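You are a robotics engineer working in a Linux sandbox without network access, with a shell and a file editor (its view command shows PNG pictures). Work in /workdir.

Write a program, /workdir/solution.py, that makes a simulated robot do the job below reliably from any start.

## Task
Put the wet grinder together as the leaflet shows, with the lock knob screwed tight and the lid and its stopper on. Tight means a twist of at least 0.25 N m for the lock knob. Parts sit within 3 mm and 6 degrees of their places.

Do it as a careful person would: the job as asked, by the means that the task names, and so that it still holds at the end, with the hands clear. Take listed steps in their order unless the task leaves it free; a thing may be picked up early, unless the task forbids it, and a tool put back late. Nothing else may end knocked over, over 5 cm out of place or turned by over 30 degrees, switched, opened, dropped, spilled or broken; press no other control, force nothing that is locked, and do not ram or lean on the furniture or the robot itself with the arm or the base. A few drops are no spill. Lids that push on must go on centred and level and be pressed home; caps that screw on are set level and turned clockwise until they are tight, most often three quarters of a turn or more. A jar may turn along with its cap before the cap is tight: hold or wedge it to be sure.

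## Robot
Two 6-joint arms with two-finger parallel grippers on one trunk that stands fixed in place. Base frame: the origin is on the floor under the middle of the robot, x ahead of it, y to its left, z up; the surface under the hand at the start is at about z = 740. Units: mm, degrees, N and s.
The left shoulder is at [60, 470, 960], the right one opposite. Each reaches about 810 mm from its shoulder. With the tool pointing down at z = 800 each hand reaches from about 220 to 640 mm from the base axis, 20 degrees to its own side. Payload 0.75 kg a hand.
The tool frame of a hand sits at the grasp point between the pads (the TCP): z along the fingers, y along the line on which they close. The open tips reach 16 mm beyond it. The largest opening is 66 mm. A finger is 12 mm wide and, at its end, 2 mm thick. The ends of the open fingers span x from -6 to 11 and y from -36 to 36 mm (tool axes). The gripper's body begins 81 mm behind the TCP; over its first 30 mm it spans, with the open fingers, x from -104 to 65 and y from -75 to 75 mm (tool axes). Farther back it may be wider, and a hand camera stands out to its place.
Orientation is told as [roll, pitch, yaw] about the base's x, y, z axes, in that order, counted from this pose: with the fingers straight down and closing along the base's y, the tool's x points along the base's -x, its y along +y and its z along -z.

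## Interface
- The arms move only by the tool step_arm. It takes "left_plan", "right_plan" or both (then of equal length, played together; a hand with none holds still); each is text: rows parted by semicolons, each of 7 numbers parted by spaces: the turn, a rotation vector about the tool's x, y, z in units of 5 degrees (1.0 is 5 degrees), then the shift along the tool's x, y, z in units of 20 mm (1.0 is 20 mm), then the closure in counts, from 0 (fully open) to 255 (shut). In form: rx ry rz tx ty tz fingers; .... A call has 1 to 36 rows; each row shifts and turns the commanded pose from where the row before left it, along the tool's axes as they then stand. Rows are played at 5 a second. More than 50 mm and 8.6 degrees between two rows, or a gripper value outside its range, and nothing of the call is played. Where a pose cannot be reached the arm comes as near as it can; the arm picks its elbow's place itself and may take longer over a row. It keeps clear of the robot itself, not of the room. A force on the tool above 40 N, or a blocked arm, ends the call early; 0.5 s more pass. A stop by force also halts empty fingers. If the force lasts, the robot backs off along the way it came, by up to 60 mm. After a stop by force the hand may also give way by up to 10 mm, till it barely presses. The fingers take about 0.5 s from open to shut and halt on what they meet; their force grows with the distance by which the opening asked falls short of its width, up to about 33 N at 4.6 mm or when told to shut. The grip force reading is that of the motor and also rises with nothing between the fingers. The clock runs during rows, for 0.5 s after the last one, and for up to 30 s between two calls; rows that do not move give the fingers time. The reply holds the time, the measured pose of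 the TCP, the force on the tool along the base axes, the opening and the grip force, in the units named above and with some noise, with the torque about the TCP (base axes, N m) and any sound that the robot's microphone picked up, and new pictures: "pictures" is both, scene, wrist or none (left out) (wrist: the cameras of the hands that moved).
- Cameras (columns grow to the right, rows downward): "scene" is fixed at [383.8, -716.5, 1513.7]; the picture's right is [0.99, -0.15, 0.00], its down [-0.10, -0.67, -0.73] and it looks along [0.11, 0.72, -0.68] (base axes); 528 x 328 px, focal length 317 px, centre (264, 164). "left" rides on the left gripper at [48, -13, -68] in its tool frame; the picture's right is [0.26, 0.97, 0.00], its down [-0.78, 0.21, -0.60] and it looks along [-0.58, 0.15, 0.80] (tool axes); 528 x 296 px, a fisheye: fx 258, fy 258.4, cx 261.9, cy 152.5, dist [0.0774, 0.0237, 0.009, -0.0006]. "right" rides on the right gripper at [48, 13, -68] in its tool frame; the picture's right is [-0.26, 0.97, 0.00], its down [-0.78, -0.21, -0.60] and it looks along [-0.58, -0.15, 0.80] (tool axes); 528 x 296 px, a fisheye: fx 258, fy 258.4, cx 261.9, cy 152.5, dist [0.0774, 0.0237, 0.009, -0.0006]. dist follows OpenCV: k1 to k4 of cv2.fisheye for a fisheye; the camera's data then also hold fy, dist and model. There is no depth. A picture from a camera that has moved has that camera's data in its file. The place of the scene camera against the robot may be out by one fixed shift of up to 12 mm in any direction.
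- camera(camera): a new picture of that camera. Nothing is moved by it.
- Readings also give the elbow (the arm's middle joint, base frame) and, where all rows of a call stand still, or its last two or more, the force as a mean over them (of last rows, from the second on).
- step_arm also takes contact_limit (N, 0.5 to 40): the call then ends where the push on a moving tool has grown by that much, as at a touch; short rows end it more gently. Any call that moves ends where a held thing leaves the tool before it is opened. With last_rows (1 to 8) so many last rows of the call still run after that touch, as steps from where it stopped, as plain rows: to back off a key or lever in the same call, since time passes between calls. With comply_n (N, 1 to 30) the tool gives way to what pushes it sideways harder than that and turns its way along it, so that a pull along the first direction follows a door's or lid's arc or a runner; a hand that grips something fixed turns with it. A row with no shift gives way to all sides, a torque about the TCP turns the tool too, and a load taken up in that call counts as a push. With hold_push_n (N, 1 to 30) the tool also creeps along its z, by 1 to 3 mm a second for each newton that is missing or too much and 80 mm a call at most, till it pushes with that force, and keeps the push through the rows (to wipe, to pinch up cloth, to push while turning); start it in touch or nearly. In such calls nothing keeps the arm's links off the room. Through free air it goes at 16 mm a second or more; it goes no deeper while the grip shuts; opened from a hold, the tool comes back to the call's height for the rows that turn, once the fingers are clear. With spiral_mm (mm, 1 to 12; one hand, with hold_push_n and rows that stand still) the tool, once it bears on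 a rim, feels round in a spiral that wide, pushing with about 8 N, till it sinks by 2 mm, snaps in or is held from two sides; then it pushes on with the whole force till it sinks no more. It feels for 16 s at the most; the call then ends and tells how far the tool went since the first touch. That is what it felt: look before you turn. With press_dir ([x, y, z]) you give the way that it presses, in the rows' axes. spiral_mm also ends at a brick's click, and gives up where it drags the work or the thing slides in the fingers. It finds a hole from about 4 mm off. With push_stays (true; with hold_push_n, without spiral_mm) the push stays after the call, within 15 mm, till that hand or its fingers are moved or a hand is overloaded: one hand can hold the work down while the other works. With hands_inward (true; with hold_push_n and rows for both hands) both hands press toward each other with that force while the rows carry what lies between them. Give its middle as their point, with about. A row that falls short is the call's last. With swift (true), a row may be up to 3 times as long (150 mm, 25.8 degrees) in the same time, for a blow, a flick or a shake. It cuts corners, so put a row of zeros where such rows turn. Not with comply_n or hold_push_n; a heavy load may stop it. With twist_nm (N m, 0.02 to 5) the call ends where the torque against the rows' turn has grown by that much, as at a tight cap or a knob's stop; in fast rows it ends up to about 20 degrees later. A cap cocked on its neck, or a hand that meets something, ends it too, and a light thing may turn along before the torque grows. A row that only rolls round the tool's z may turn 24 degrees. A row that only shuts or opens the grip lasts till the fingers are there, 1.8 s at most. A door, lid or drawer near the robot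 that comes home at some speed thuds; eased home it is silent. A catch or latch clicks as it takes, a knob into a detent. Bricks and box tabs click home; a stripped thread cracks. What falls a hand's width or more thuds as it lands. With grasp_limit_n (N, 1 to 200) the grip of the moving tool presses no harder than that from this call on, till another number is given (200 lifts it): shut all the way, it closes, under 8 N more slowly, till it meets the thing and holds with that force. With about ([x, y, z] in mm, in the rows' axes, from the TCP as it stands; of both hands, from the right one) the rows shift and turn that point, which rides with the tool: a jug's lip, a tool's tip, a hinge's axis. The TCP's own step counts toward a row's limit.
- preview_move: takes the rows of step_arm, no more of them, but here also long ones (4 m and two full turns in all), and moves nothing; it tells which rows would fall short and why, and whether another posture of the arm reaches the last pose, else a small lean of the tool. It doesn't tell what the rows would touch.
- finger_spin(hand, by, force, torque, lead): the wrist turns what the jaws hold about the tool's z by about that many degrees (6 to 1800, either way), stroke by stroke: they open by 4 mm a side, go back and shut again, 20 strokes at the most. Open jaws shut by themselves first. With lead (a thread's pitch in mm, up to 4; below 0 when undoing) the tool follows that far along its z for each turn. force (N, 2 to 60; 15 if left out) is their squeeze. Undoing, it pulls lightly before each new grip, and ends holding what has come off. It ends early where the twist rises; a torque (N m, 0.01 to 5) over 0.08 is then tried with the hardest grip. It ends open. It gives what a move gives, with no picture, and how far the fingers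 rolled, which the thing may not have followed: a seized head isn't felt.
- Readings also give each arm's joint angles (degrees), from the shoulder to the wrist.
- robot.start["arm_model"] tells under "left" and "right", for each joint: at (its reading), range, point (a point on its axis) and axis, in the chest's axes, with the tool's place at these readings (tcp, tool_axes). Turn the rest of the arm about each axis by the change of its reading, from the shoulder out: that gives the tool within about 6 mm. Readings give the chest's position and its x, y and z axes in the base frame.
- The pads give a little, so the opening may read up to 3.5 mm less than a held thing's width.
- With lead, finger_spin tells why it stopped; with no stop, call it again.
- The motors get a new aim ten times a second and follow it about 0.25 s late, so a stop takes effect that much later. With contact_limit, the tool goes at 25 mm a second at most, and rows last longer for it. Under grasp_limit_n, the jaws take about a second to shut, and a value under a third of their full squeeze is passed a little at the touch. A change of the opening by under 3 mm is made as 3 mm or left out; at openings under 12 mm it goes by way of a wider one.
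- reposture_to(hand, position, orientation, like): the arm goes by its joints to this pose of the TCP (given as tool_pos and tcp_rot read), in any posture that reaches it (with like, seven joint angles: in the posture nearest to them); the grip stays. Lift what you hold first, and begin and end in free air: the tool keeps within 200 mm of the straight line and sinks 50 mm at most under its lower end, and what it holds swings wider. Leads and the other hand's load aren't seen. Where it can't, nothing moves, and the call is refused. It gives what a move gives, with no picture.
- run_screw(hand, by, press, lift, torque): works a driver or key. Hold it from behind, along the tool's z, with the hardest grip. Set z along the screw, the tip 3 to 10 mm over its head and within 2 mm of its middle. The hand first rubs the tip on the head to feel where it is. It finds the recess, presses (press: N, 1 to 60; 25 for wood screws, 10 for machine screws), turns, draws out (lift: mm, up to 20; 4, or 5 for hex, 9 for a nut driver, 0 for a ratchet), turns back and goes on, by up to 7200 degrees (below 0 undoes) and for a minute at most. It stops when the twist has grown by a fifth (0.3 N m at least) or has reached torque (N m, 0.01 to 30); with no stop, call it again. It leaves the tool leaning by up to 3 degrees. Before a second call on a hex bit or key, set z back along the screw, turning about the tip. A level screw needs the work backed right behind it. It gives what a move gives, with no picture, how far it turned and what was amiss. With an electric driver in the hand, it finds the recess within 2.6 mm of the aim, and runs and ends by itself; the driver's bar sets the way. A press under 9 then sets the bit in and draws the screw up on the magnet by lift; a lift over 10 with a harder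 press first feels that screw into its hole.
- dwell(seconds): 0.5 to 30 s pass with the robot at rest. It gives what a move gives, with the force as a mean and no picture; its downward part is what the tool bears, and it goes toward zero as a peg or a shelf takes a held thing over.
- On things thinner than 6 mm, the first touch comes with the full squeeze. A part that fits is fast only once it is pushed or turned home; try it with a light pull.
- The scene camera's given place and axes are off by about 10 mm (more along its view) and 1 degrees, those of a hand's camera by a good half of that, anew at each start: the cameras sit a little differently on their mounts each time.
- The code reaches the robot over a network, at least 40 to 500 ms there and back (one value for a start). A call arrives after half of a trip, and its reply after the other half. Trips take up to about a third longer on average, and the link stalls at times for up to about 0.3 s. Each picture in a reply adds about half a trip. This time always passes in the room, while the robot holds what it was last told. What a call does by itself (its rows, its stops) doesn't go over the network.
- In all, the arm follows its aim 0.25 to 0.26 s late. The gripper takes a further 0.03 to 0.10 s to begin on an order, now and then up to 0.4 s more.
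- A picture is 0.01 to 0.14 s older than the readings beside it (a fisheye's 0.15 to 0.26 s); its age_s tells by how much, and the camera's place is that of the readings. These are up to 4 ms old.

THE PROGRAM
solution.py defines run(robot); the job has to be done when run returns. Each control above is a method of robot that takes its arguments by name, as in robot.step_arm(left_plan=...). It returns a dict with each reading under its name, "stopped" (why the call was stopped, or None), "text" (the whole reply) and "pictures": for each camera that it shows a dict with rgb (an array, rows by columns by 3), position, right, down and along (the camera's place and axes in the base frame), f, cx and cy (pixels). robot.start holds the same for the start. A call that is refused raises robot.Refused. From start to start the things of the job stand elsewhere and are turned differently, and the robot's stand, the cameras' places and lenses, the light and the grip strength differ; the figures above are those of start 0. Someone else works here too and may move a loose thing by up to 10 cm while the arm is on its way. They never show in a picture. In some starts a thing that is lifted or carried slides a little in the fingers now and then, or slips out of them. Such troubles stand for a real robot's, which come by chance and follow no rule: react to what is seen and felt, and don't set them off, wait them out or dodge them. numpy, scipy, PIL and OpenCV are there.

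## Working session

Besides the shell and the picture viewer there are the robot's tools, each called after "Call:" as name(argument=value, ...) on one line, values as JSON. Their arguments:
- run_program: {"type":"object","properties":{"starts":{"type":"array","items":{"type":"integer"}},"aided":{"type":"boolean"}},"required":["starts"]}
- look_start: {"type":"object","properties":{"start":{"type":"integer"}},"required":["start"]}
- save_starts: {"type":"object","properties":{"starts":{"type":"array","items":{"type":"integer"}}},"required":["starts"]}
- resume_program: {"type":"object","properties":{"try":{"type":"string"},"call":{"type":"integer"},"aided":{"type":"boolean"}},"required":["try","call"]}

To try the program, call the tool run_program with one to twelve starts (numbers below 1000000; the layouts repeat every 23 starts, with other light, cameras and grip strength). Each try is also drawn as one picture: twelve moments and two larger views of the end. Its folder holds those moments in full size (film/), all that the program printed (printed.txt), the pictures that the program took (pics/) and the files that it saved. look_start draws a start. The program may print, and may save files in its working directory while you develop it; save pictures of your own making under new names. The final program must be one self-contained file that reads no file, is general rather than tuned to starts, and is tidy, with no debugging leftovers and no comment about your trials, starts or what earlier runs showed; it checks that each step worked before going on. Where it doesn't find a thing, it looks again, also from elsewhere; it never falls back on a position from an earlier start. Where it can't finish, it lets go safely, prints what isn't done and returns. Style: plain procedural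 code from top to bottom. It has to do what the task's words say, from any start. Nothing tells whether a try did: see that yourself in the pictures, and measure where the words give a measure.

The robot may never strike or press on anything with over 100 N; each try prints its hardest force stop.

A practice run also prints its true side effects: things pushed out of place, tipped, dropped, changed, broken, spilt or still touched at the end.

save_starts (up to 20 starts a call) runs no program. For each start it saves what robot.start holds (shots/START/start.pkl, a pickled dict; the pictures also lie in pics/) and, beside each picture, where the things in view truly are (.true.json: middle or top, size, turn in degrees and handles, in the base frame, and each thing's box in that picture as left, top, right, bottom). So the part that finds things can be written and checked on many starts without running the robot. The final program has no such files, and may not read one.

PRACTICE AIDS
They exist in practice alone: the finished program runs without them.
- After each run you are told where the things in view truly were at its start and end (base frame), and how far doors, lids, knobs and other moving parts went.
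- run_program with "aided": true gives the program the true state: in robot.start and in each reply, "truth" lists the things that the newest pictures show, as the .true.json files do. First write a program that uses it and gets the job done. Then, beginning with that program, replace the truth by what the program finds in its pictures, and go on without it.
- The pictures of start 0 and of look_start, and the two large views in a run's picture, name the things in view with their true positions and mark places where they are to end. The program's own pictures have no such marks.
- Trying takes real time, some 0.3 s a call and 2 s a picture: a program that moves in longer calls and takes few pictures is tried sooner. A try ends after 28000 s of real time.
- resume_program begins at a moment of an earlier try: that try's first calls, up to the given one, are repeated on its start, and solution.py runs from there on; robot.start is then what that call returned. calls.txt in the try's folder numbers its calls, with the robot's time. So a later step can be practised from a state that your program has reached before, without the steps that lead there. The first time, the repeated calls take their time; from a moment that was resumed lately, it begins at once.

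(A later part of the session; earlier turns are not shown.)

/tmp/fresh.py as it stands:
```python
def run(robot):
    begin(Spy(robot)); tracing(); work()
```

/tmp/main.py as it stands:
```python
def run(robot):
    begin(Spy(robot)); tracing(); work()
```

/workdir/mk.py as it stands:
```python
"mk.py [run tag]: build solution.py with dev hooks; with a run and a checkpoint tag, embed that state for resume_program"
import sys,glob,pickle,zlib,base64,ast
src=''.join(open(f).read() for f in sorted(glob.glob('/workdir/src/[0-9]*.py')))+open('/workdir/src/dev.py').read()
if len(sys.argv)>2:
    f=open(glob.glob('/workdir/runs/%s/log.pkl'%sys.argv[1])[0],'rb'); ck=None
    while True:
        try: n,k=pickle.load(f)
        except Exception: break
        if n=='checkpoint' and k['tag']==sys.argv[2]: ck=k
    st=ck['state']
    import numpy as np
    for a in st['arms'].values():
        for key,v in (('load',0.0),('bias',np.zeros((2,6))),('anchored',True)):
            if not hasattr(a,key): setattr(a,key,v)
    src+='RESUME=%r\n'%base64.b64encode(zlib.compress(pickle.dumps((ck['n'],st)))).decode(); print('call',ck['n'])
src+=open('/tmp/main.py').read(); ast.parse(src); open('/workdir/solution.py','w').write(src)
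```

```bash
cd /workdir && cp /tmp/fresh.py /tmp/main.py && python3 mk.py && python3 -c "
import ast,sys
ast.parse(open('solution.py').read()); print('ok')" && rm -rf tmp/src_031 && cp -r src tmp/src_031 && (python3 -m pyflakes solution.py 2>/dev/null | head; true); ps aux | grep -c "t_find"
```

```text
ok
1
```

Call:
run_program(starts=[35,37,40,41,42,43])

```text
start 35: the program ran to its end; ended at 1607 s after 1117 calls; force stops 0; side effects: none; picture: runs/031_start35/film.png
truly, at the start (base frame, mm): grinder base middle [486.0, 53.0, 875.0], turned -86.0 degrees; grinder drum middle [381.0, 407.0, 795.0], turned 103.0 degrees; roller holder middle [643.0, -137.0, 776.0], turned -117.0 degrees; stone roller middle [419.0, -137.0, 782.0], turned -90.0 degrees; batter wiper middle [390.0, -368.0, 785.0], turned -90.0 degrees; stone roller middle [419.0, -242.0, 782.0], turned -90.0 degrees; batter wiper middle [450.0, -368.0, 785.0], turned -90.0 degrees; pressure plate middle [628.0, -243.0, 755.0], turned -36.0 degrees; buffer ring middle [552.0, -310.0, 754.0], turned -147.0 degrees; grinder lid middle [678.0, 459.0, 791.0], turned -81.0 degrees; lid stopper middle [533.0, -166.0, 763.0], turned -57.0 degrees; lock knob middle [577.0, -407.0, 760.0], turned 23.0 degrees; draining board middle [507.0, 378.0, 744.0], turned -88.0 degrees; draining board middle [490.0, -260.0, 751.0], turned -90.0 degrees
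truly, at the end (base frame, mm): grinder base middle [419.0, 107.0, 875.0], turned -84.0 degrees; grinder drum middle [421.0, 108.0, 925.0], turned 28.0 degrees; roller holder middle [422.0, 107.0, 938.0], turned -86.0 degrees; stone roller middle [420.0, 158.0, 927.0], turned 92.0 degrees; batter wiper middle [364.0, 101.0, 931.0], turned -174.0 degrees; stone roller middle [428.0, 56.0, 927.0], turned -79.0 degrees; batter wiper middle [480.0, 112.0, 931.0], turned 6.0 degrees; pressure plate middle [421.0, 108.0, 977.0], turned 119.0 degrees; buffer ring middle [421.0, 108.0, 991.0], turned -131.0 degrees; grinder lid middle [421.0, 107.0, 1010.0], turned -124.0 degrees; lid stopper middle [421.0, 108.0, 1059.0], turned -1.0 degrees; lock knob middle [421.0, 108.0, 1009.0], turned -123.0 degrees; draining board middle [507.0, 378.0, 744.0], turned -88.0 degrees; draining board middle [490.0, -260.0, 751.0], turned -90.0 degrees; lunch carrier leaflet middle [-40.0, 691.0, 1113.0], turned 0.0 degrees
  [995] fit lid in misplacement by r: 0.46 d [-0.5 -0.3  0.9 -0.   0.   0. ]
   [995] fit drum in misplacement by r: 0.61 d [-0.6  0.6  0.1  0.   0.   0. ]
   [995] fit lid in misplacement by r: 0.52 d [-0.8 -1.1  1.4 -0.  -0.   0. ]
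   [995] fit drum in misplacement by r: 0.58 d [-0.1  0.3  0.7  0.  -0.  -0. ]
   [995] fit lid in misplacement by l: 0.61 d [-1.   1.3  1.  -0.   0.   0. ]
   [995] fit drum in misplacement by l: 0.00 d [0. 0. 0. 0. 0. 0.]
   error [-0.11 -0.98  0.55] views 65 apart
== lid lined up: call 995 t 1453 cpu 136 wall 2995
   [1015] at 8 aside [0. 0.] miss [ 0.2 -0.  -0.7 -1.6 -0.3  0.3] short 0.0 push 6.0
   [1019] on: height 0.7 push 5.1 [-0.56  0.42 -0.74 -1.15  0.55  0.04]
   [1030] fit lid in check_seat by l: 0.81 d [-0.5  0.2  0.6 -0.1 -0.6  0.1]
== lid on: call 1030 t 1486 cpu 136 wall 3115
   [1036] fit stopper in confirm by r: 0.61 d [-0.3 -0.2 -0.2  0.   0.1 -0. ]
   [1038] fit stopper in confirm by r: 0.59 d [ 0.3  0.2 -0.2  0.   0.  -0. ]
   [1043] close_on right stopper opening 16.3
   [1045] fit stopper in measure_grasp by r: 0.56 d [ 0.5 -0.1 -0.1  0.2  0.5  0. ]
   [1048] fit stopper in measure_grasp by r: 0.49 d [ 0.  -0.   0.1  0.1 -0.4 -0. ]
   [1064] fit stopper in confirm by l: 0.42 d [-1.5  0.  -0.2  0.   0.   0. ]
   [1066] fit stopper in confirm by l: 0.37 d [ 0.6 -0.7 -0.6  0.1  0.1  0. ]
   [1074] close_on left stopper opening 16.3
   [1076] fit stopper in measure_grasp by l: 0.28 d [-1.   0.1  0.9 -0.1  0.4  0.1]
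== stopper held: call 1076 t 1551 cpu 141 wall 3204
   [1091] fit stopper in measure_grasp by rrl: 0.34 d [ 1.1  0.  -1.1  0.  -0.3  0. ]
   [1091] fit stopper in misplacement by r: 0.19 d [ 0.4  0.1 -0.5  0.  -0.  -0. ]
   [1091] fit lid in misplacement by r: 0.37 d [-0.6 -1.7  1.5 -0.   0.  -0. ]
   [1091] fit stopper in misplacement by r: 0.35 d [ 0.8 -0.5  0.   0.  -0.   0. ]
   [1091] fit lid in misplacement by r: 0.26 d [-0.6  0.6  0.7 -0.   0.   0. ]
   [1091] fit stopper in misplacement by l: 0.43 d [ 0. -0. -0. -0.  0.  0.]
   [1091] fit lid in misplacement by l: 0.63 d [-0.8  0.5  0.3  0.  -0.   0. ]
   error [ 1.34 -0.93 -0.82] views 60 apart
== stopper lined up: call 1091 t 1576 cpu 144 wall 3252
   [1096] at 11 aside [0. 0.] miss [-0.4 -0.1 -0.6 -0.5 -0.3 -0. ] short 0.0 push 0.0
   [1102] on: height 0.2 push 5.2 [-0.85  0.32 -0.22  0.2   0.38  0.01]
   [1113] fit stopper in check_seat by l: 0.62 d [-0.7  0.7 -0.3 -0.   0.6  0. ]
== stopper on: call 1113 t 1599 cpu 145 wall 3333
DONE

start 37: the program ran to its end; ended at 1760 s after 1218 calls; force stops 0; side effects: none; picture: runs/031_start37/film.png
truly, at the start (base frame, mm): grinder base middle [480.0, 130.0, 875.0], turned -2.0 degrees; grinder drum middle [385.0, 459.0, 795.0], turned -2.0 degrees; roller holder middle [572.0, -167.0, 779.0], turned -96.0 degrees; stone roller middle [417.0, -146.0, 782.0], turned -96.0 degrees; batter wiper middle [363.0, -373.0, 785.0], turned -96.0 degrees; stone roller middle [405.0, -251.0, 782.0], turned -96.0 degrees; batter wiper middle [422.0, -379.0, 785.0], turned -96.0 degrees; pressure plate middle [631.0, -246.0, 753.0], turned -117.0 degrees; buffer ring middle [755.0, -336.0, 746.0], turned -51.0 degrees; grinder lid middle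 [631.0, 497.0, 792.0], turned 83.0 degrees; lid stopper middle [506.0, -306.0, 763.0], turned -64.0 degrees; lock knob middle [713.0, -393.0, 752.0], turned -172.0 degrees; draining board middle [474.0, -277.0, 751.0], turned -96.0 degrees
truly, at the end (base frame, mm): grinder base middle [443.0, 152.0, 875.0], turned -6.0 degrees; grinder drum middle [442.0, 154.0, 925.0], turned -80.0 degrees; roller holder middle [443.0, 155.0, 938.0], turned -5.0 degrees; stone roller middle [493.0, 150.0, 927.0], turned -5.0 degrees; batter wiper middle [437.0, 98.0, 931.0], turned -95.0 degrees; stone roller middle [391.0, 160.0, 928.0], turned 173.0 degrees; batter wiper middle [447.0, 212.0, 931.0], turned 85.0 degrees; pressure plate middle [442.0, 154.0, 977.0], turned -86.0 degrees; buffer ring middle [442.0, 155.0, 991.0], turned 26.0 degrees; grinder lid middle [443.0, 153.0, 1010.0], turned 37.0 degrees; lid stopper middle [444.0, 153.0, 1059.0], turned -50.0 degrees; lock knob middle [443.0, 154.0, 1009.0], turned -95.0 degrees; draining board middle [507.0, 429.0, 744.0], turned -97.0 degrees; draining board middle [474.0, -277.0, 751.0], turned -96.0 degrees; lunch carrier leaflet middle [-40.0, 691.0, 1113.0], turned 0.0 degrees
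truly, parts that move: second window handle turns from 0 (shut) to 90 (open) degrees: 0 at the start, 0 to 0 on the way, 0 at the end
it lid in misplacement by r: 0.48 d [ 0.  -0.7 -1.6  0.   0.  -0. ]
   [1086] fit drum in misplacement by r: 0.69 d [-0.7 -0.   0.9  0.  -0.   0. ]
   [1086] fit lid in misplacement by r: 0.51 d [-0.9 -0.1  0.5  0.   0.  -0. ]
   [1086] fit drum in misplacement by r: 0.58 d [-0.9  0.1  0.5 -0.  -0.   0. ]
   [1086] fit lid in misplacement by l: 0.64 d [-0.1  0.3  0.3  0.  -0.  -0. ]
   [1086] fit drum in misplacement by l: 0.00 d [0. 0. 0. 0. 0. 0.]
   error [ 0.73 -0.4  -1.32] views 50 apart
== lid lined up: call 1086 t 1591 cpu 126 wall 3213
   [1110] at 8 aside [0. 0.] miss [-0.9  0.2  0.9 -0.2 -1.1 -0.5] short 0.0 push -1.8
   [1115] on: height -1.0 push 5.8 [-0.33  1.68  1.    0.3  -0.31  0.17]
   [1126] fit lid in check_seat by l: 0.77 d [ 0.3 -0.8  0.3 -0.2 -0.1  0.1]
== lid on: call 1126 t 1631 cpu 126 wall 3343
   [1132] fit stopper in confirm by r: 0.64 d [ 0.4  0.4 -0.1  0.   0.1  0. ]
   [1134] fit stopper in confirm by r: 0.62 d [ 0.2 -0.   0.1 -0.   0.  -0. ]
   [1140] close_on right stopper opening 16.3
   [1142] fit stopper in measure_grasp by r: 0.60 d [ 0.  -0.1 -0.1 -0.2  0.2 -0.1]
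   [1145] fit stopper in measure_grasp by r: 0.54 d [ 0.1 -0.  -0.1 -0.   0.1  0. ]
   [1161] fit stopper in confirm by l: 0.39 d [ 2.   0.1 -0.6  0.1  0.1 -0. ]
   [1163] fit stopper in confirm by l: 0.38 d [ 0.9 -0.8 -0.6  0.1  0.1  0. ]
   [1171] close_on left stopper opening 16.6
   [1173] fit stopper in measure_grasp by l: 0.28 d [-0.2  0.1 -0.1  0.1  3.5 -0.1]
== stopper held: call 1173 t 1698 cpu 130 wall 3442
   [1186] fit stopper in measure_grasp by rrl: 0.37 d [ 1.1 -0.1 -1.4  0.6 -4.1 -0.2]
   [1186] fit stopper in misplacement by r: 0.28 d [0.4 0.3 1.1 0.  0.  0. ]
   [1186] fit lid in misplacement by r: 0.31 d [-0.5 -1.3  0.7 -0.   0.   0. ]
   [1186] fit stopper in misplacement by r: 0.28 d [ 0.4 -0.2  0.2  0.   0.   0. ]
   [1186] fit lid in misplacement by r: 0.39 d [-0.8 -0.7  1.9 -0.   0.  -0. ]
   [1186] fit stopper in misplacement by l: 0.52 d [ 0.4 -0.2 -0.6 -0.  -0.   0. ]
   [1186] fit lid in misplacement by l: 0.66 d [-0.1 -0.6  0.2 -0.  -0.   0. ]
   error [ 0.77  0.42 -0.69] views 72 apart
== stopper lined up: call 1186 t 1722 cpu 134 wall 3490
   [1200] at 11 aside [0. 0.] miss [ 0.4 -0.1 -0.2  1.4 -0.2  0.4] short 0.0 push -3.2
   [1203] on: height 0.4 push 7.7 [-1.36  0.88 -0.43  0.5  -0.37  0.39]
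   [1214] fit stopper in check_seat by l: 0.56 d [ 0.8 -1.7  0.4 -0.2  0.6 -0. ]
== stopper on: call 1214 t 1751 cpu 134 wall 3619
DONE

start 40: the program ran to its end; ended at 1721 s after 1159 calls; force stops 0; side effects: none; picture: runs/031_start40/film.png
truly, at the start (base frame, mm): grinder base middle [534.0, 142.0, 875.0], turned -101.0 degrees; grinder drum middle [392.0, 438.0, 795.0], turned 93.0 degrees; roller holder middle [611.0, -111.0, 779.0], turned 2.0 degrees; stone roller middle [419.0, -87.0, 782.0], turned -90.0 degrees; batter wiper middle [390.0, -318.0, 785.0], turned -90.0 degrees; stone roller middle [419.0, -192.0, 782.0], turned -90.0 degrees; batter wiper middle [450.0, -318.0, 785.0], turned -90.0 degrees; pressure plate middle [599.0, -193.0, 756.0], turned -175.0 degrees; buffer ring middle [713.0, -233.0, 746.0], turned 38.0 degrees; grinder lid middle [634.0, 452.0, 792.0], turned 93.0 degrees; lid stopper middle [501.0, -183.0, 763.0], turned 121.0 degrees; lock knob middle [516.0, -357.0, 760.0], turned 152.0 degrees; draining board middle [490.0, -210.0, 751.0], turned -90.0 degrees; draining board middle [512.0, 445.0, 744.0], turned -87.0 degrees
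truly, at the end (base frame, mm): grinder base middle [471.0, 173.0, 875.0], turned -102.0 degrees; grinder drum middle [473.0, 173.0, 925.0], turned 31.0 degrees; roller holder middle [472.0, 172.0, 938.0], turned -100.0 degrees; stone roller middle [479.0, 223.0, 927.0], turned 82.0 degrees; batter wiper middle [415.0, 183.0, 931.0], turned 169.0 degrees; stone roller middle [463.0, 121.0, 928.0], turned -99.0 degrees; batter wiper middle [529.0, 161.0, 931.0], turned -11.0 degrees; pressure plate middle [472.0, 173.0, 977.0], turned 145.0 degrees; buffer ring middle [473.0, 172.0, 991.0], turned 116.0 degrees; grinder lid middle [472.0, 174.0, 1010.0], turned 57.0 degrees; lid stopper middle [472.0, 175.0, 1059.0], turned -179.0 degrees; lock knob middle [473.0, 173.0, 1009.0], turned -67.0 degrees; draining board middle [512.0, 445.0, 744.0], turned -87.0 degrees; draining board middle [491.0, -210.0, 751.0], turned -90.0 degrees
: 0.64 d [-0.7  0.3 -0.1 -0.  -0.  -0. ]
   [1004] fit lid in misplacement by l: 0.44 d [-1.3  0.7  1.1 -0.   0.   0. ]
   [1004] fit drum in misplacement by l: 0.00 d [0. 0. 0. 0. 0. 0.]
   error [-1.85 -0.4   0.01] views 69 apart
== lid lined up: call 1004 t 1534 cpu 130 wall 3061
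   [1025] at 8 aside [0. 0.] miss [-0.2 -0.2  0.6 -1.8 -0.5  0.1] short 2.7 push 4.2
   [1034] at 8 aside [0. 0.] miss [-0.4 -0.  -0.4 -1.  -0.5 -0.1] short 2.6 push 7.9
   [1043] at 8 aside [1.5 0. ] miss [ 0.2 -0.   0.4 -0.9  0.2  0.5] short 2.6 push 5.1
   [1058] at 8 aside [0.46 1.43] miss [ 0.2 -0.4  1.3 -0.8  0.1 -0.1] short 1.3 push -4.3
   [1059] on: height 3.2 push 6.5 [-0.28 -0.05 -3.21 -1.27 -0.54  0.  ]
   [1070] fit lid in check_seat by l: 0.78 d [ 0.4  1.9  1.  -0.6  0.1  0.1]
== lid on: call 1070 t 1597 cpu 131 wall 3276
   [1076] fit stopper in confirm by r: 0.61 d [-0.1  0.3 -0.   0.   0.   0. ]
   [1078] fit stopper in confirm by r: 0.60 d [-0.1  0.   0.1 -0.   0.  -0. ]
   [1086] close_on right stopper opening 16.3
   [1088] fit stopper in measure_grasp by r: 0.59 d [-0.9 -0.2 -0.3 -0.1 -0.2 -0. ]
   [1091] fit stopper in measure_grasp by r: 0.51 d [ 0.1  0.  -0.3 -0.4  0.4  0. ]
   [1107] fit stopper in confirm by l: 0.41 d [ 1.4 -0.4 -0.3  0.1  0.1  0. ]
   [1109] fit stopper in confirm by l: 0.39 d [ 0.7 -0.5 -0.3  0.   0.1  0. ]
   [1115] close_on left stopper opening 16.3
   [1117] fit stopper in measure_grasp by l: 0.42 d [ 0.2  0.2 -1.6  0.2 -2.  -0.1]
== stopper held: call 1117 t 1662 cpu 135 wall 3364
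   [1131] fit stopper in measure_grasp by rrl: 0.28 d [ 0.3  0.   0.7 -0.2  1.   0. ]
   [1131] fit stopper in misplacement by r: 0.14 d [-0.2 -0.2 -1.7  0.  -0.  -0. ]
   [1131] fit lid in misplacement by r: 0.41 d [-1.5 -0.2 -0.5 -0.   0.   0. ]
   [1131] fit stopper in misplacement by r: 0.21 d [ 1.1 -0.6 -0.1  0.  -0.  -0. ]
   [1131] fit lid in misplacement by r: 0.37 d [-1.1  0.7  0.3  0.   0.   0. ]
   [1131] fit stopper in misplacement by l: 0.44 d [-0.   0.   0.1 -0.  -0.   0. ]
   [1131] fit lid in misplacement by l: 0.68 d [ 0.5  2.4  0.7 -0.  -0.  -0. ]
   error [-0.13 -2.75 -0.39] views 51 apart
== stopper lined up: call 1131 t 1687 cpu 138 wall 3411
   [1139] at 11 aside [0. 0.] miss [-0.1  0.1 -1.4 -1.2 -0.6  0.2] short 0.0 push -2.4
   [1144] on: height 0.1 push 5.3 [-0.56  0.67 -0.05 -0.06  0.56 -0.18]
   [1155] fit stopper in check_seat by l: 0.51 d [-0.1  2.5  0.1 -0.2  0.5 -0. ]
== stopper on: call 1155 t 1712 cpu 138 wall 3510
DONE

start 41: the program ran to its end; ended at 2231 s after 1454 calls; force stops 0; side effects: none; picture: runs/031_start41/film.png
truly, at the start (base frame, mm): grinder base middle [496.0, 92.0, 875.0], turned -93.0 degrees; grinder drum middle [386.0, 393.0, 795.0], turned 171.0 degrees; roller holder middle [575.0, -140.0, 779.0], turned -90.0 degrees; stone roller middle [419.0, -137.0, 782.0], turned -90.0 degrees; batter wiper middle [390.0, -368.0, 785.0], turned -90.0 degrees; stone roller middle [419.0, -242.0, 782.0], turned -90.0 degrees; batter wiper middle [450.0, -368.0, 785.0], turned -90.0 degrees; pressure plate middle [694.0, -161.0, 748.0], turned -176.0 degrees; buffer ring middle [591.0, -274.0, 754.0], turned 106.0 degrees; grinder lid middle [646.0, 450.0, 792.0], turned 175.0 degrees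; lid stopper middle [530.0, -346.0, 763.0], turned -84.0 degrees; lock knob middle [606.0, -373.0, 760.0], turned -76.0 degrees; draining board middle [490.0, -260.0, 751.0], turned -90.0 degrees; draining board middle [515.0, 381.0, 744.0], turned -87.0 degrees
truly, at the end (base frame, mm): grinder base middle [419.0, 109.0, 875.0], turned -96.0 degrees; grinder drum middle [421.0, 110.0, 925.0], turned 73.0 degrees; roller holder middle [421.0, 108.0, 938.0], turned 87.0 degrees; stone roller middle [421.0, 160.0, 928.0], turned 90.0 degrees; batter wiper middle [364.0, 113.0, 931.0], turned 175.0 degrees; stone roller middle [418.0, 57.0, 928.0], turned -94.0 degrees; batter wiper middle [478.0, 104.0, 931.0], turned -4.0 degrees; pressure plate middle [420.0, 109.0, 977.0], turned -30.0 degrees; buffer ring middle [420.0, 109.0, 991.0], turned -89.0 degrees; grinder lid middle [423.0, 109.0, 1010.0], turned 121.0 degrees; lid stopper middle [423.0, 109.0, 1059.0], turned -53.0 degrees; lock knob middle [421.0, 109.0, 1009.0], turned -172.0 degrees; draining board middle [515.0, 381.0, 744.0], turned -87.0 degrees; draining board middle [490.0, -260.0, 751.0], turned -90.0 degrees; lunch carrier leaflet middle [-40.0, 691.0, 1113.0], turned 0.0 degrees
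] fit lid in misplacement by r: 0.44 d [-0.9 -0.2  1.  -0.   0.   0. ]
   [1335] fit drum in misplacement by r: 0.56 d [ 0.6  0.5  0.5  0.   0.  -0. ]
   [1335] fit lid in misplacement by r: 0.47 d [-1.1 -0.6  0.6 -0.  -0.   0. ]
   [1335] fit drum in misplacement by r: 0.54 d [ 0.8  0.7 -0.1  0.  -0.  -0. ]
   [1335] fit lid in misplacement by l: 0.55 d [-0.6  0.9  0.7 -0.   0.   0. ]
   [1335] fit drum in misplacement by l: 0.00 d [0. 0. 0. 0. 0. 0.]
   error [-1.54 -0.98  0.52] views 52 apart
== lid lined up: call 1335 t 2081 cpu 178 wall 3821
   [1356] at 8 aside [0. 0.] miss [-0.  -0.4 -1.1 -1.1 -1.  -0.8] short 0.0 push 6.7
   [1359] on: height 1.1 push 5.1 [ 0.07 -0.18 -1.07 -0.75 -0.37 -0.12]
   [1370] fit lid in check_seat by l: 0.81 d [ 1.5  0.6  0.9 -0.5  0.   0. ]
== lid on: call 1370 t 2113 cpu 178 wall 3942
   [1376] fit stopper in confirm by r: 0.59 d [-0.1  0.4 -0.1 -0.   0.   0. ]
   [1378] fit stopper in confirm by r: 0.56 d [-0.2 -0.  -0.1  0.   0.1  0. ]
   [1384] close_on right stopper opening 16.2
   [1386] fit stopper in measure_grasp by r: 0.57 d [ 0.1 -0.3  0.   0.  -0.5 -0. ]
   [1389] fit stopper in measure_grasp by r: 0.36 d [ 0.  -0.  -0.1 -0.1  0.2 -0. ]
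   [1406] fit stopper in confirm by l: 0.39 d [-0.8  0.2 -0.2  0.1  0.  -0. ]
   [1408] fit stopper in confirm by l: 0.34 d [ 0.6 -0.5 -0.5  0.1 -0.   0. ]
   [1415] close_on left stopper opening 16.4
   [1417] fit stopper in measure_grasp by l: 0.28 d [-0.1  0.3 -1.1 -0.5  0.2  0.2]
== stopper held: call 1417 t 2177 cpu 183 wall 4037
   [1430] fit stopper in measure_grasp by rrl: 0.40 d [-0.  -0.1  0.2 -0.2 -1.4  0.1]
   [1430] fit stopper in misplacement by r: 0.33 d [0.4 0.2 0.7 0.  0.  0. ]
   [1430] fit lid in misplacement by r: 0.44 d [ 2.2 -0.2  1.4 -0.   0.  -0. ]
   [1430] fit stopper in misplacement by r: 0.28 d [ 0.1  0.1  0.   0.   0.  -0. ]
   [1430] fit lid in misplacement by r: 0.47 d [ 0.3  0.6  1.5 -0.   0.   0. ]
   [1430] fit stopper in misplacement by l: 0.51 d [-0.2  0.1  0.3 -0.   0.   0. ]
   [1430] fit lid in misplacement by l: 0.62 d [ 1.5  0.7  0.5 -0.   0.  -0. ]
   error [-1.56 -0.77 -0.43] views 75 apart
== stopper lined up: call 1430 t 2202 cpu 186 wall 4089
   [1436] at 11 aside [0. 0.] miss [-0.3 -0.1  0.2 -0.9  0.2  0.3] short 0.0 push 1.6
   [1439] on: height 1.2 push 5.3 [-0.43  0.2  -1.21 -0.44  0.52 -0.37]
   [1450] fit stopper in check_seat by l: 0.60 d [ 1.8  0.7  0.9  0.3  0.9 -0. ]
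== stopper on: call 1450 t 2223 cpu 186 wall 4178
DONE

start 42: the program ran to its end; ended at 2055 s after 1188 calls; force stops 1, the hardest at 40 N; side effects: none; picture: runs/031_start42/film.png
truly, at the start (base frame, mm): grinder base middle [494.0, 112.0, 875.0], turned -89.0 degrees; grinder drum middle [375.0, 420.0, 795.0], turned 114.0 degrees; roller holder middle [680.0, -144.0, 771.0], turned 70.0 degrees; stone roller middle [419.0, -137.0, 782.0], turned -90.0 degrees; batter wiper middle [390.0, -368.0, 785.0], turned -90.0 degrees; stone roller middle [419.0, -242.0, 782.0], turned -90.0 degrees; batter wiper middle [450.0, -368.0, 785.0], turned -90.0 degrees; pressure plate middle [575.0, -240.0, 756.0], turned 90.0 degrees; buffer ring middle [713.0, -270.0, 746.0], turned 163.0 degrees; grinder lid middle [644.0, 421.0, 792.0], turned 89.0 degrees; lid stopper middle [496.0, -164.0, 763.0], turned 65.0 degrees; lock knob middle [540.0, -390.0, 760.0], turned 40.0 degrees; draining board middle [490.0, -260.0, 751.0], turned -90.0 degrees
truly, at the end (base frame, mm): grinder base middle [446.0, 151.0, 875.0], turned -80.0 degrees; grinder drum middle [449.0, 151.0, 925.0], turned 104.0 degrees; roller holder middle [449.0, 152.0, 938.0], turned 99.0 degrees; stone roller middle [442.0, 203.0, 927.0], turned 99.0 degrees; batter wiper middle [392.0, 143.0, 931.0], turned -170.0 degrees; stone roller middle [459.0, 101.0, 927.0], turned -78.0 degrees; batter wiper middle [507.0, 161.0, 931.0], turned 9.0 degrees; pressure plate middle [449.0, 152.0, 977.0], turned 50.0 degrees; buffer ring middle [449.0, 152.0, 991.0], turned 143.0 degrees; grinder lid middle [447.0, 146.0, 1014.0], turned 43.0 degrees; lid stopper middle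 [448.0, 150.0, 1063.0], turned 84.0 degrees; lock knob middle [448.0, 152.0, 1009.0], turned 107.0 degrees; draining board middle [490.0, -260.0, 751.0], turned -90.0 degrees; draining board middle [549.0, 424.0, 744.0], turned -92.0 degrees; lunch carrier leaflet middle [-40.0, 691.0, 1113.0], turned 0.0 degrees
truly, parts that move: second window handle turns from 0 (shut) to 90 (open) degrees: 0 at the start, 0 to 0 on the way, 0 at the end
all 1007 t 1800 cpu 122 wall 3434
   [1023] at 8 aside [0. 0.] miss [-0.3 -0.2 -1.9 -1.4 -0.8  0.2] short 5.7 push 4.5
   [1040] at 8 aside [0. 0.] miss [ 0.2  0.2 -0.8 -1.1 -0.6  0.1] short 5.1 push -2.4
   [1051] at 8 aside [1.5 0. ] miss [-0.2 -0.4 -0.6 -1.1 -0.5 -0.1] short 3.8 push 7.0
   [1067] at 8 aside [0.46 1.43] miss [-0.2  0.7 -1.6 -0.9 -0.4  0.1] short 2.8 push 7.5
   [1079] at 8 aside [-1.21  0.88] miss [ 0.1 -0.3 -0.1 -0.8 -0.1  0.4] short 2.2 push 4.5
   [1080] on: height 4.0 push 9.3 [-1.28  1.05 -4.02 -0.77 -0.4  -0.47]
   [1083] on: height 3.8 push 11.1 [-1.78  0.94 -3.84 -0.65 -0.1  -0.21]
   [1094] fit lid in check_seat by l: 0.75 d [ 0.1 -4.1  5.8 -0.7  0.  -0.2]
== lid on: call 1094 t 1903 cpu 123 wall 3753
   [1100] fit stopper in confirm by r: 0.53 d [-0.1 -0.1 -0.2  0.   0.1 -0. ]
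   [1102] fit stopper in confirm by r: 0.53 d [ 0.3  0.   0.2 -0.   0.  -0. ]
   [1109] close_on right stopper opening 16.4
   [1111] fit stopper in measure_grasp by r: 0.57 d [ 0.1 -0.2  0.4  0.  -0.3 -0. ]
   [1114] fit stopper in measure_grasp by r: 0.38 d [ 0.1 -0.   0.  -0.2 -0.3 -0. ]
   [1131] fit stopper in confirm by l: 0.46 d [ 1.7  1.2 -0.1  0.   0.   0. ]
   [1133] fit stopper in confirm by l: 0.41 d [ 0.1  0.1 -0.1  0.1  0.1  0. ]
   [1138] close_on left stopper opening 16.7
   [1140] fit stopper in measure_grasp by l: 0.29 d [-0.7  0.5  0.3 -0.1  3.7 -0. ]
== stopper held: call 1140 t 1979 cpu 127 wall 3858
   [1154] fit stopper in measure_grasp by rrl: 0.37 d [ 0.8 -0.1 -0.6 -0.2 -2.7  0. ]
   [1154] fit stopper in misplacement by r: 0.42 d [-2.1  0.7 -0.7  0.  -0.   0. ]
   [1154] fit lid in misplacement by r: 0.25 d [-2.6 -0.2  3.5  0.  -0.  -0. ]
   [1154] fit stopper in misplacement by r: 0.29 d [ 1.2 -1.  -0.   0.  -0.   0. ]
   [1154] fit lid in misplacement by r: 0.20 d [ 3.2 -3.   2.6  0.   0.  -0. ]
   [1154] fit stopper in misplacement by l: 0.43 d [-0.1  0.   0.2 -0.  -0.   0. ]
   [1154] fit lid in misplacement by l: 0.38 d [ 0.9 -4.1  3.3  0.   0.   0. ]
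   error [ 0.59 -1.29 -3.43] views 56 apart
== stopper lined up: call 1154 t 2007 cpu 130 wall 3908
   [1159] at 11 aside [0. 0.] miss [-0.3  0.3 -0.2  0.4  0.1 -0.1] short 6.1 push 5.1
   [1171] at 11 aside [0. 0.] miss [-0.1 -0.3  1.8  0.1 -0.1  0. ] short 0.0 push -3.1
   [1173] on: height 3.3 push 6.7 [ 0.38  2.49 -3.26 -0.26 -0.05 -0.07]
   [1184] fit stopper in check_seat by l: 0.54 d [-0.4 -1.7  5.1 -1.8  1.   0. ]
== stopper on: call 1184 t 2045 cpu 130 wall 4052
DONE

start 43: the program ran to its end; ended at 1878 s after 1101 calls; force stops 0; side effects: none; picture: runs/031_start43/film.png
truly, at the start (base frame, mm): grinder base middle [521.0, 85.0, 875.0], turned -79.0 degrees; grinder drum middle [373.0, 425.0, 795.0], turned -166.0 degrees; roller holder middle [686.0, -145.0, 771.0], turned -123.0 degrees; stone roller middle [419.0, -137.0, 782.0], turned -90.0 degrees; batter wiper middle [390.0, -368.0, 785.0], turned -90.0 degrees; stone roller middle [419.0, -242.0, 782.0], turned -90.0 degrees; batter wiper middle [450.0, -368.0, 785.0], turned -90.0 degrees; pressure plate middle [575.0, -240.0, 756.0], turned 90.0 degrees; buffer ring middle [703.0, -275.0, 746.0], turned -48.0 degrees; grinder lid middle [642.0, 434.0, 792.0], turned 95.0 degrees; lid stopper middle [504.0, -339.0, 763.0], turned -160.0 degrees; lock knob middle [698.0, -382.0, 752.0], turned -1.0 degrees
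truly, at the end (base frame, mm): grinder base middle [406.0, 114.0, 875.0], turned -92.0 degrees; grinder drum middle [409.0, 114.0, 925.0], turned -159.0 degrees; roller holder middle [408.0, 113.0, 938.0], turned -92.0 degrees; stone roller middle [409.0, 164.0, 928.0], turned 89.0 degrees; batter wiper middle [351.0, 114.0, 931.0], turned 178.0 degrees; stone roller middle [406.0, 61.0, 928.0], turned -91.0 degrees; batter wiper middle [467.0, 110.0, 931.0], turned -2.0 degrees; pressure plate middle [408.0, 114.0, 977.0], turned -143.0 degrees; grinder lid middle [408.0, 114.0, 1010.0], turned 62.0 degrees; lid stopper middle [409.0, 113.0, 1059.0], turned -130.0 degrees; lock knob middle [408.0, 113.0, 1009.0], turned 170.0 degrees; draining board middle [520.0, 424.0, 744.0], turned -85.0 degrees; draining board middle [490.0, -260.0, 751.0], turned -90.0 degrees; lunch carrier leaflet middle [-40.0, 691.0, 1113.0], turned 0.0 degrees
   [966] fit lid in misplacement by r: 0.43 d [-1.1  0.7 -0.8  0.   0.   0. ]
   [966] fit drum in misplacement by r: 0.66 d [ 0.7  0.6  0.4  0.  -0.   0. ]
   [966] fit lid in misplacement by r: 0.50 d [-1.6  0.4  0.9  0.  -0.  -0. ]
   [966] fit drum in misplacement by r: 0.56 d [ 0.4  1.   0.4  0.  -0.   0. ]
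   [966] fit lid in misplacement by l: 0.66 d [ 0.   0.2  0.2  0.   0.  -0. ]
   [966] fit drum in misplacement by l: 0.00 d [0. 0. 0. 0. 0. 0.]
   error [-1.58 -0.48 -0.25] views 64 apart
== lid lined up: call 966 t 1679 cpu 121 wall 3343
   [994] at 8 aside [0. 0.] miss [-0.3  1.3 -3.   0.2 -0.2  0.1] short 0.0 push -0.3
   [995] on: height 0.3 push 7.2 [ 0.67 -0.2  -0.31 -0.9  -0.95  0.69]
   [1006] fit lid in check_seat by l: 0.79 d [ 1.5 -0.1  0.6 -0.1  0.1 -0.1]
== lid on: call 1006 t 1725 cpu 121 wall 3502
   [1012] fit stopper in confirm by r: 0.62 d [ 0.2  0.1 -0.1  0.   0.1  0. ]
   [1014] fit stopper in confirm by r: 0.58 d [-0.1  0.3  0.2  0.   0.1 -0. ]
   [1020] close_on right stopper opening 16.4
   [1022] fit stopper in measure_grasp by r: 0.60 d [ 0.7 -0.  -0.4 -0.1 -0.1  0.1]
   [1025] fit stopper in measure_grasp by r: 0.55 d [ 0.  -0.  -0.  -0.1 -0.1  0. ]
   [1042] fit stopper in confirm by l: 0.43 d [ 0.9 -1.  -0.2  0.1  0.  -0. ]
   [1044] fit stopper in confirm by l: 0.33 d [-0.1  0.1 -0.2  0.   0.1  0. ]
   [1050] close_on left stopper opening 16.4
   [1052] fit stopper in measure_grasp by l: 0.32 d [-0.3 -0.1 -0.2  0.3 -1.6 -0.1]
== stopper held: call 1052 t 1802 cpu 126 wall 3613
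   [1065] fit stopper in measure_grasp by rrl: 0.39 d [ 0.2  0.1  0.  -0.5  1.1  0.2]
   [1065] fit stopper in misplacement by r: 0.22 d [-0.   0.3  0.7  0.  -0.   0. ]
   [1065] fit lid in misplacement by r: 0.42 d [ 1.2 -1.   1.2 -0.   0.   0. ]
   [1065] fit stopper in misplacement by r: 0.34 d [ 0.4  0.4  0.3  0.   0.  -0. ]
   [1065] fit lid in misplacement by r: 0.43 d [ 0.3 -0.3  1.3 -0.   0.  -0. ]
   [1065] fit stopper in misplacement by l: 0.54 d [ 0. -0. -0. -0. -0. -0.]
   [1065] fit lid in misplacement by l: 0.67 d [ 1.4 -0.1  0.7 -0.   0.  -0. ]
   error [-1.19  0.16 -0.49] views 57 apart
== stopper lined up: call 1065 t 1830 cpu 129 wall 3665
   [1078] at 11 aside [0. 0.] miss [-0.1  0.2 -2.  -1.5 -0.6 -0.2] short 0.0 push 1.9
   [1086] on: height 0.4 push 9.0 [ 0.09  0.82 -0.38 -0.23  0.55 -0.01]
   [1097] fit stopper in check_seat by l: 0.52 d [ 0.7 -0.6  0.4  0.3  0.7 -0. ]
== stopper on: call 1097 t 1869 cpu 130 wall 3831
DONE
```

```bash
cd /workdir && for s in 35 37 40 41 42 43; do echo "--- $s"; grep -n "Trouble\|stopped\|sound\|fell short\|heard" runs/031_start$s/printed.txt | cut -c1-220; done; echo; grep -n "" runs/031_start42/printed.txt | sed -n '/knob on/,/lid on/p' | cut -c1-200
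```

```text
--- 35
174:Trouble: the ring is not where it was.
248:   [962] stopped: stopped in row 9 (left hand): the torque grew by the amount asked; the commanded pose is now the measured one
--- 37
17:   [90] stopped: stopped in row 6 (left hand): the held thing left the tool; the commanded pose is now the measured one
18:Trouble: the drum slipped out of the left hand.
157:Trouble: the wiper 2 sits too high.
268:   [1052] stopped: stopped in row 14 (left hand): the torque grew by the amount asked; the commanded pose is now the measured one
--- 40
84:   [375] stopped: stopped in row 5 (right hand): the held thing left the tool; the commanded pose is now the measured one
85:Trouble: the roller 2 slipped out of the right hand.
209:   [790] stopped: stopped in row 6 (right hand): the held thing left the tool; the commanded pose is now the measured one
210:Trouble: the knob slipped out of the right hand.
260:   [969] stopped: stopped in row 5 (left hand): the torque grew by the amount asked; the commanded pose is now the measured one
--- 41
33:Trouble: the drum stays 8 mm too high.
195:Trouble: the ring is not where it was.
202:   [1069] stopped: stopped in row 8 (left hand): the arm was blocked (forearm on something outside); the commanded pose is now the measured one
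203:Trouble: the left arm was stopped on its way.
271:   [1300] stopped: stopped in row 8 (left hand): the torque grew by the amount asked; the commanded pose is now the measured one
--- 42
16:   [87] stopped: stopped in row 3 (left hand): the force on the tool passed its limit at 40 N (the readings are from after the stop); the commanded pose is now the measured one
18:   [89] stopped: stopped in row 7 (left hand): the held thing left the tool; the commanded pose is now the measured one
19:Trouble: the drum slipped out of the left hand.
210:Trouble: the knob is not where it was.
254:   [971] stopped: stopped in row 27 (left hand): the torque grew by the amount asked; the commanded pose is now the measured one
--- 43
249:   [931] stopped: stopped in row 16 (left hand): the torque grew by the amount asked; the commanded pose is now the measured one

257:== knob on: call 977 t 1740 cpu 115 wall 3328
258:   [981] fit lid in confirm by l: 0.79 d [13.5 -0.5  0.4  0.   0.   0. ]
259:   [983] fit lid in confirm by l: 0.64 d [ 0.4 -0.1 -0.1 -0.1 -0.3  0. ]
260:   [993] close_on left lid opening 48.0
261:   [995] fit lid in measure_grasp by l: 0.51 d [-0.9  0.3  0.1  0.2 -0.3 -0. ]
262:== lid held: call 995 t 1769 cpu 116 wall 3367
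263:   [1007] fit lid in measure_grasp by rrl: 0.35 d [ 0.3  3.   5.7 -3.  -0.6  1. ]
264:   [1007] fit lid in misplacement by r: 0.38 d [-1.5 -0.5  1.3 -0.  -0.  -0. ]
265:   [1007] fit drum in misplacement by r: 0.56 d [-0.8 -2.   0.4  0.  -0.  -0. ]
266:   [1007] fit lid in misplacement by r: 0.41 d [-1.2  1.   0.4 -0.   0.   0. ]
267:   [1007] fit drum in misplacement by r: 0.61 d [-1.  -2.   0.5 -0.  -0.   0. ]
268:   [1007] fit lid in misplacement by l: 0.41 d [-1.7 -0.2  1.8 -0.   0.   0. ]
269:   [1007] fit drum in misplacement by l: 0.00 d [0. 0. 0. 0. 0. 0.]
270:   error [-0.71  2.67  0.28] views 72 apart
271:== lid lined up: call 1007 t 1800 cpu 122 wall 3434
272:   [1023] at 8 aside [0. 0.] miss [-0.3 -0.2 -1.9 -1.4 -0.8  0.2] short 5.7 push 4.5
273:   [1040] at 8 aside [0. 0.] miss [ 0.2  0.2 -0.8 -1.1 -0.6  0.1] short 5.1 push -2.4
274:   [1051] at 8 aside [1.5 0. ] miss [-0.2 -0.4 -0.6 -1.1 -0.5 -0.1] short 3.8 push 7.0
275:   [1067] at 8 aside [0.46 1.43] miss [-0.2  0.7 -1.6 -0.9 -0.4  0.1] short 2.8 push 7.5
276:   [1079] at 8 aside [-1.21  0.88] miss [ 0.1 -0.3 -0.1 -0.8 -0.1  0.4] short 2.2 push 4.5
277:   [1080] on: height 4.0 push 9.3 [-1.28  1.05 -4.02 -0.77 -0.4  -0.47]
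278:   [1083] on: height 3.8 push 11.1 [-1.78  0.94 -3.84 -0.65 -0.1  -0.21]
279:   [1094] fit lid in check_seat by l: 0.75 d [ 0.1 -4.1  5.8 -0.7  0.  -0.2]
280:== lid on: call 1094 t 1903 cpu 123 wall 3753
```

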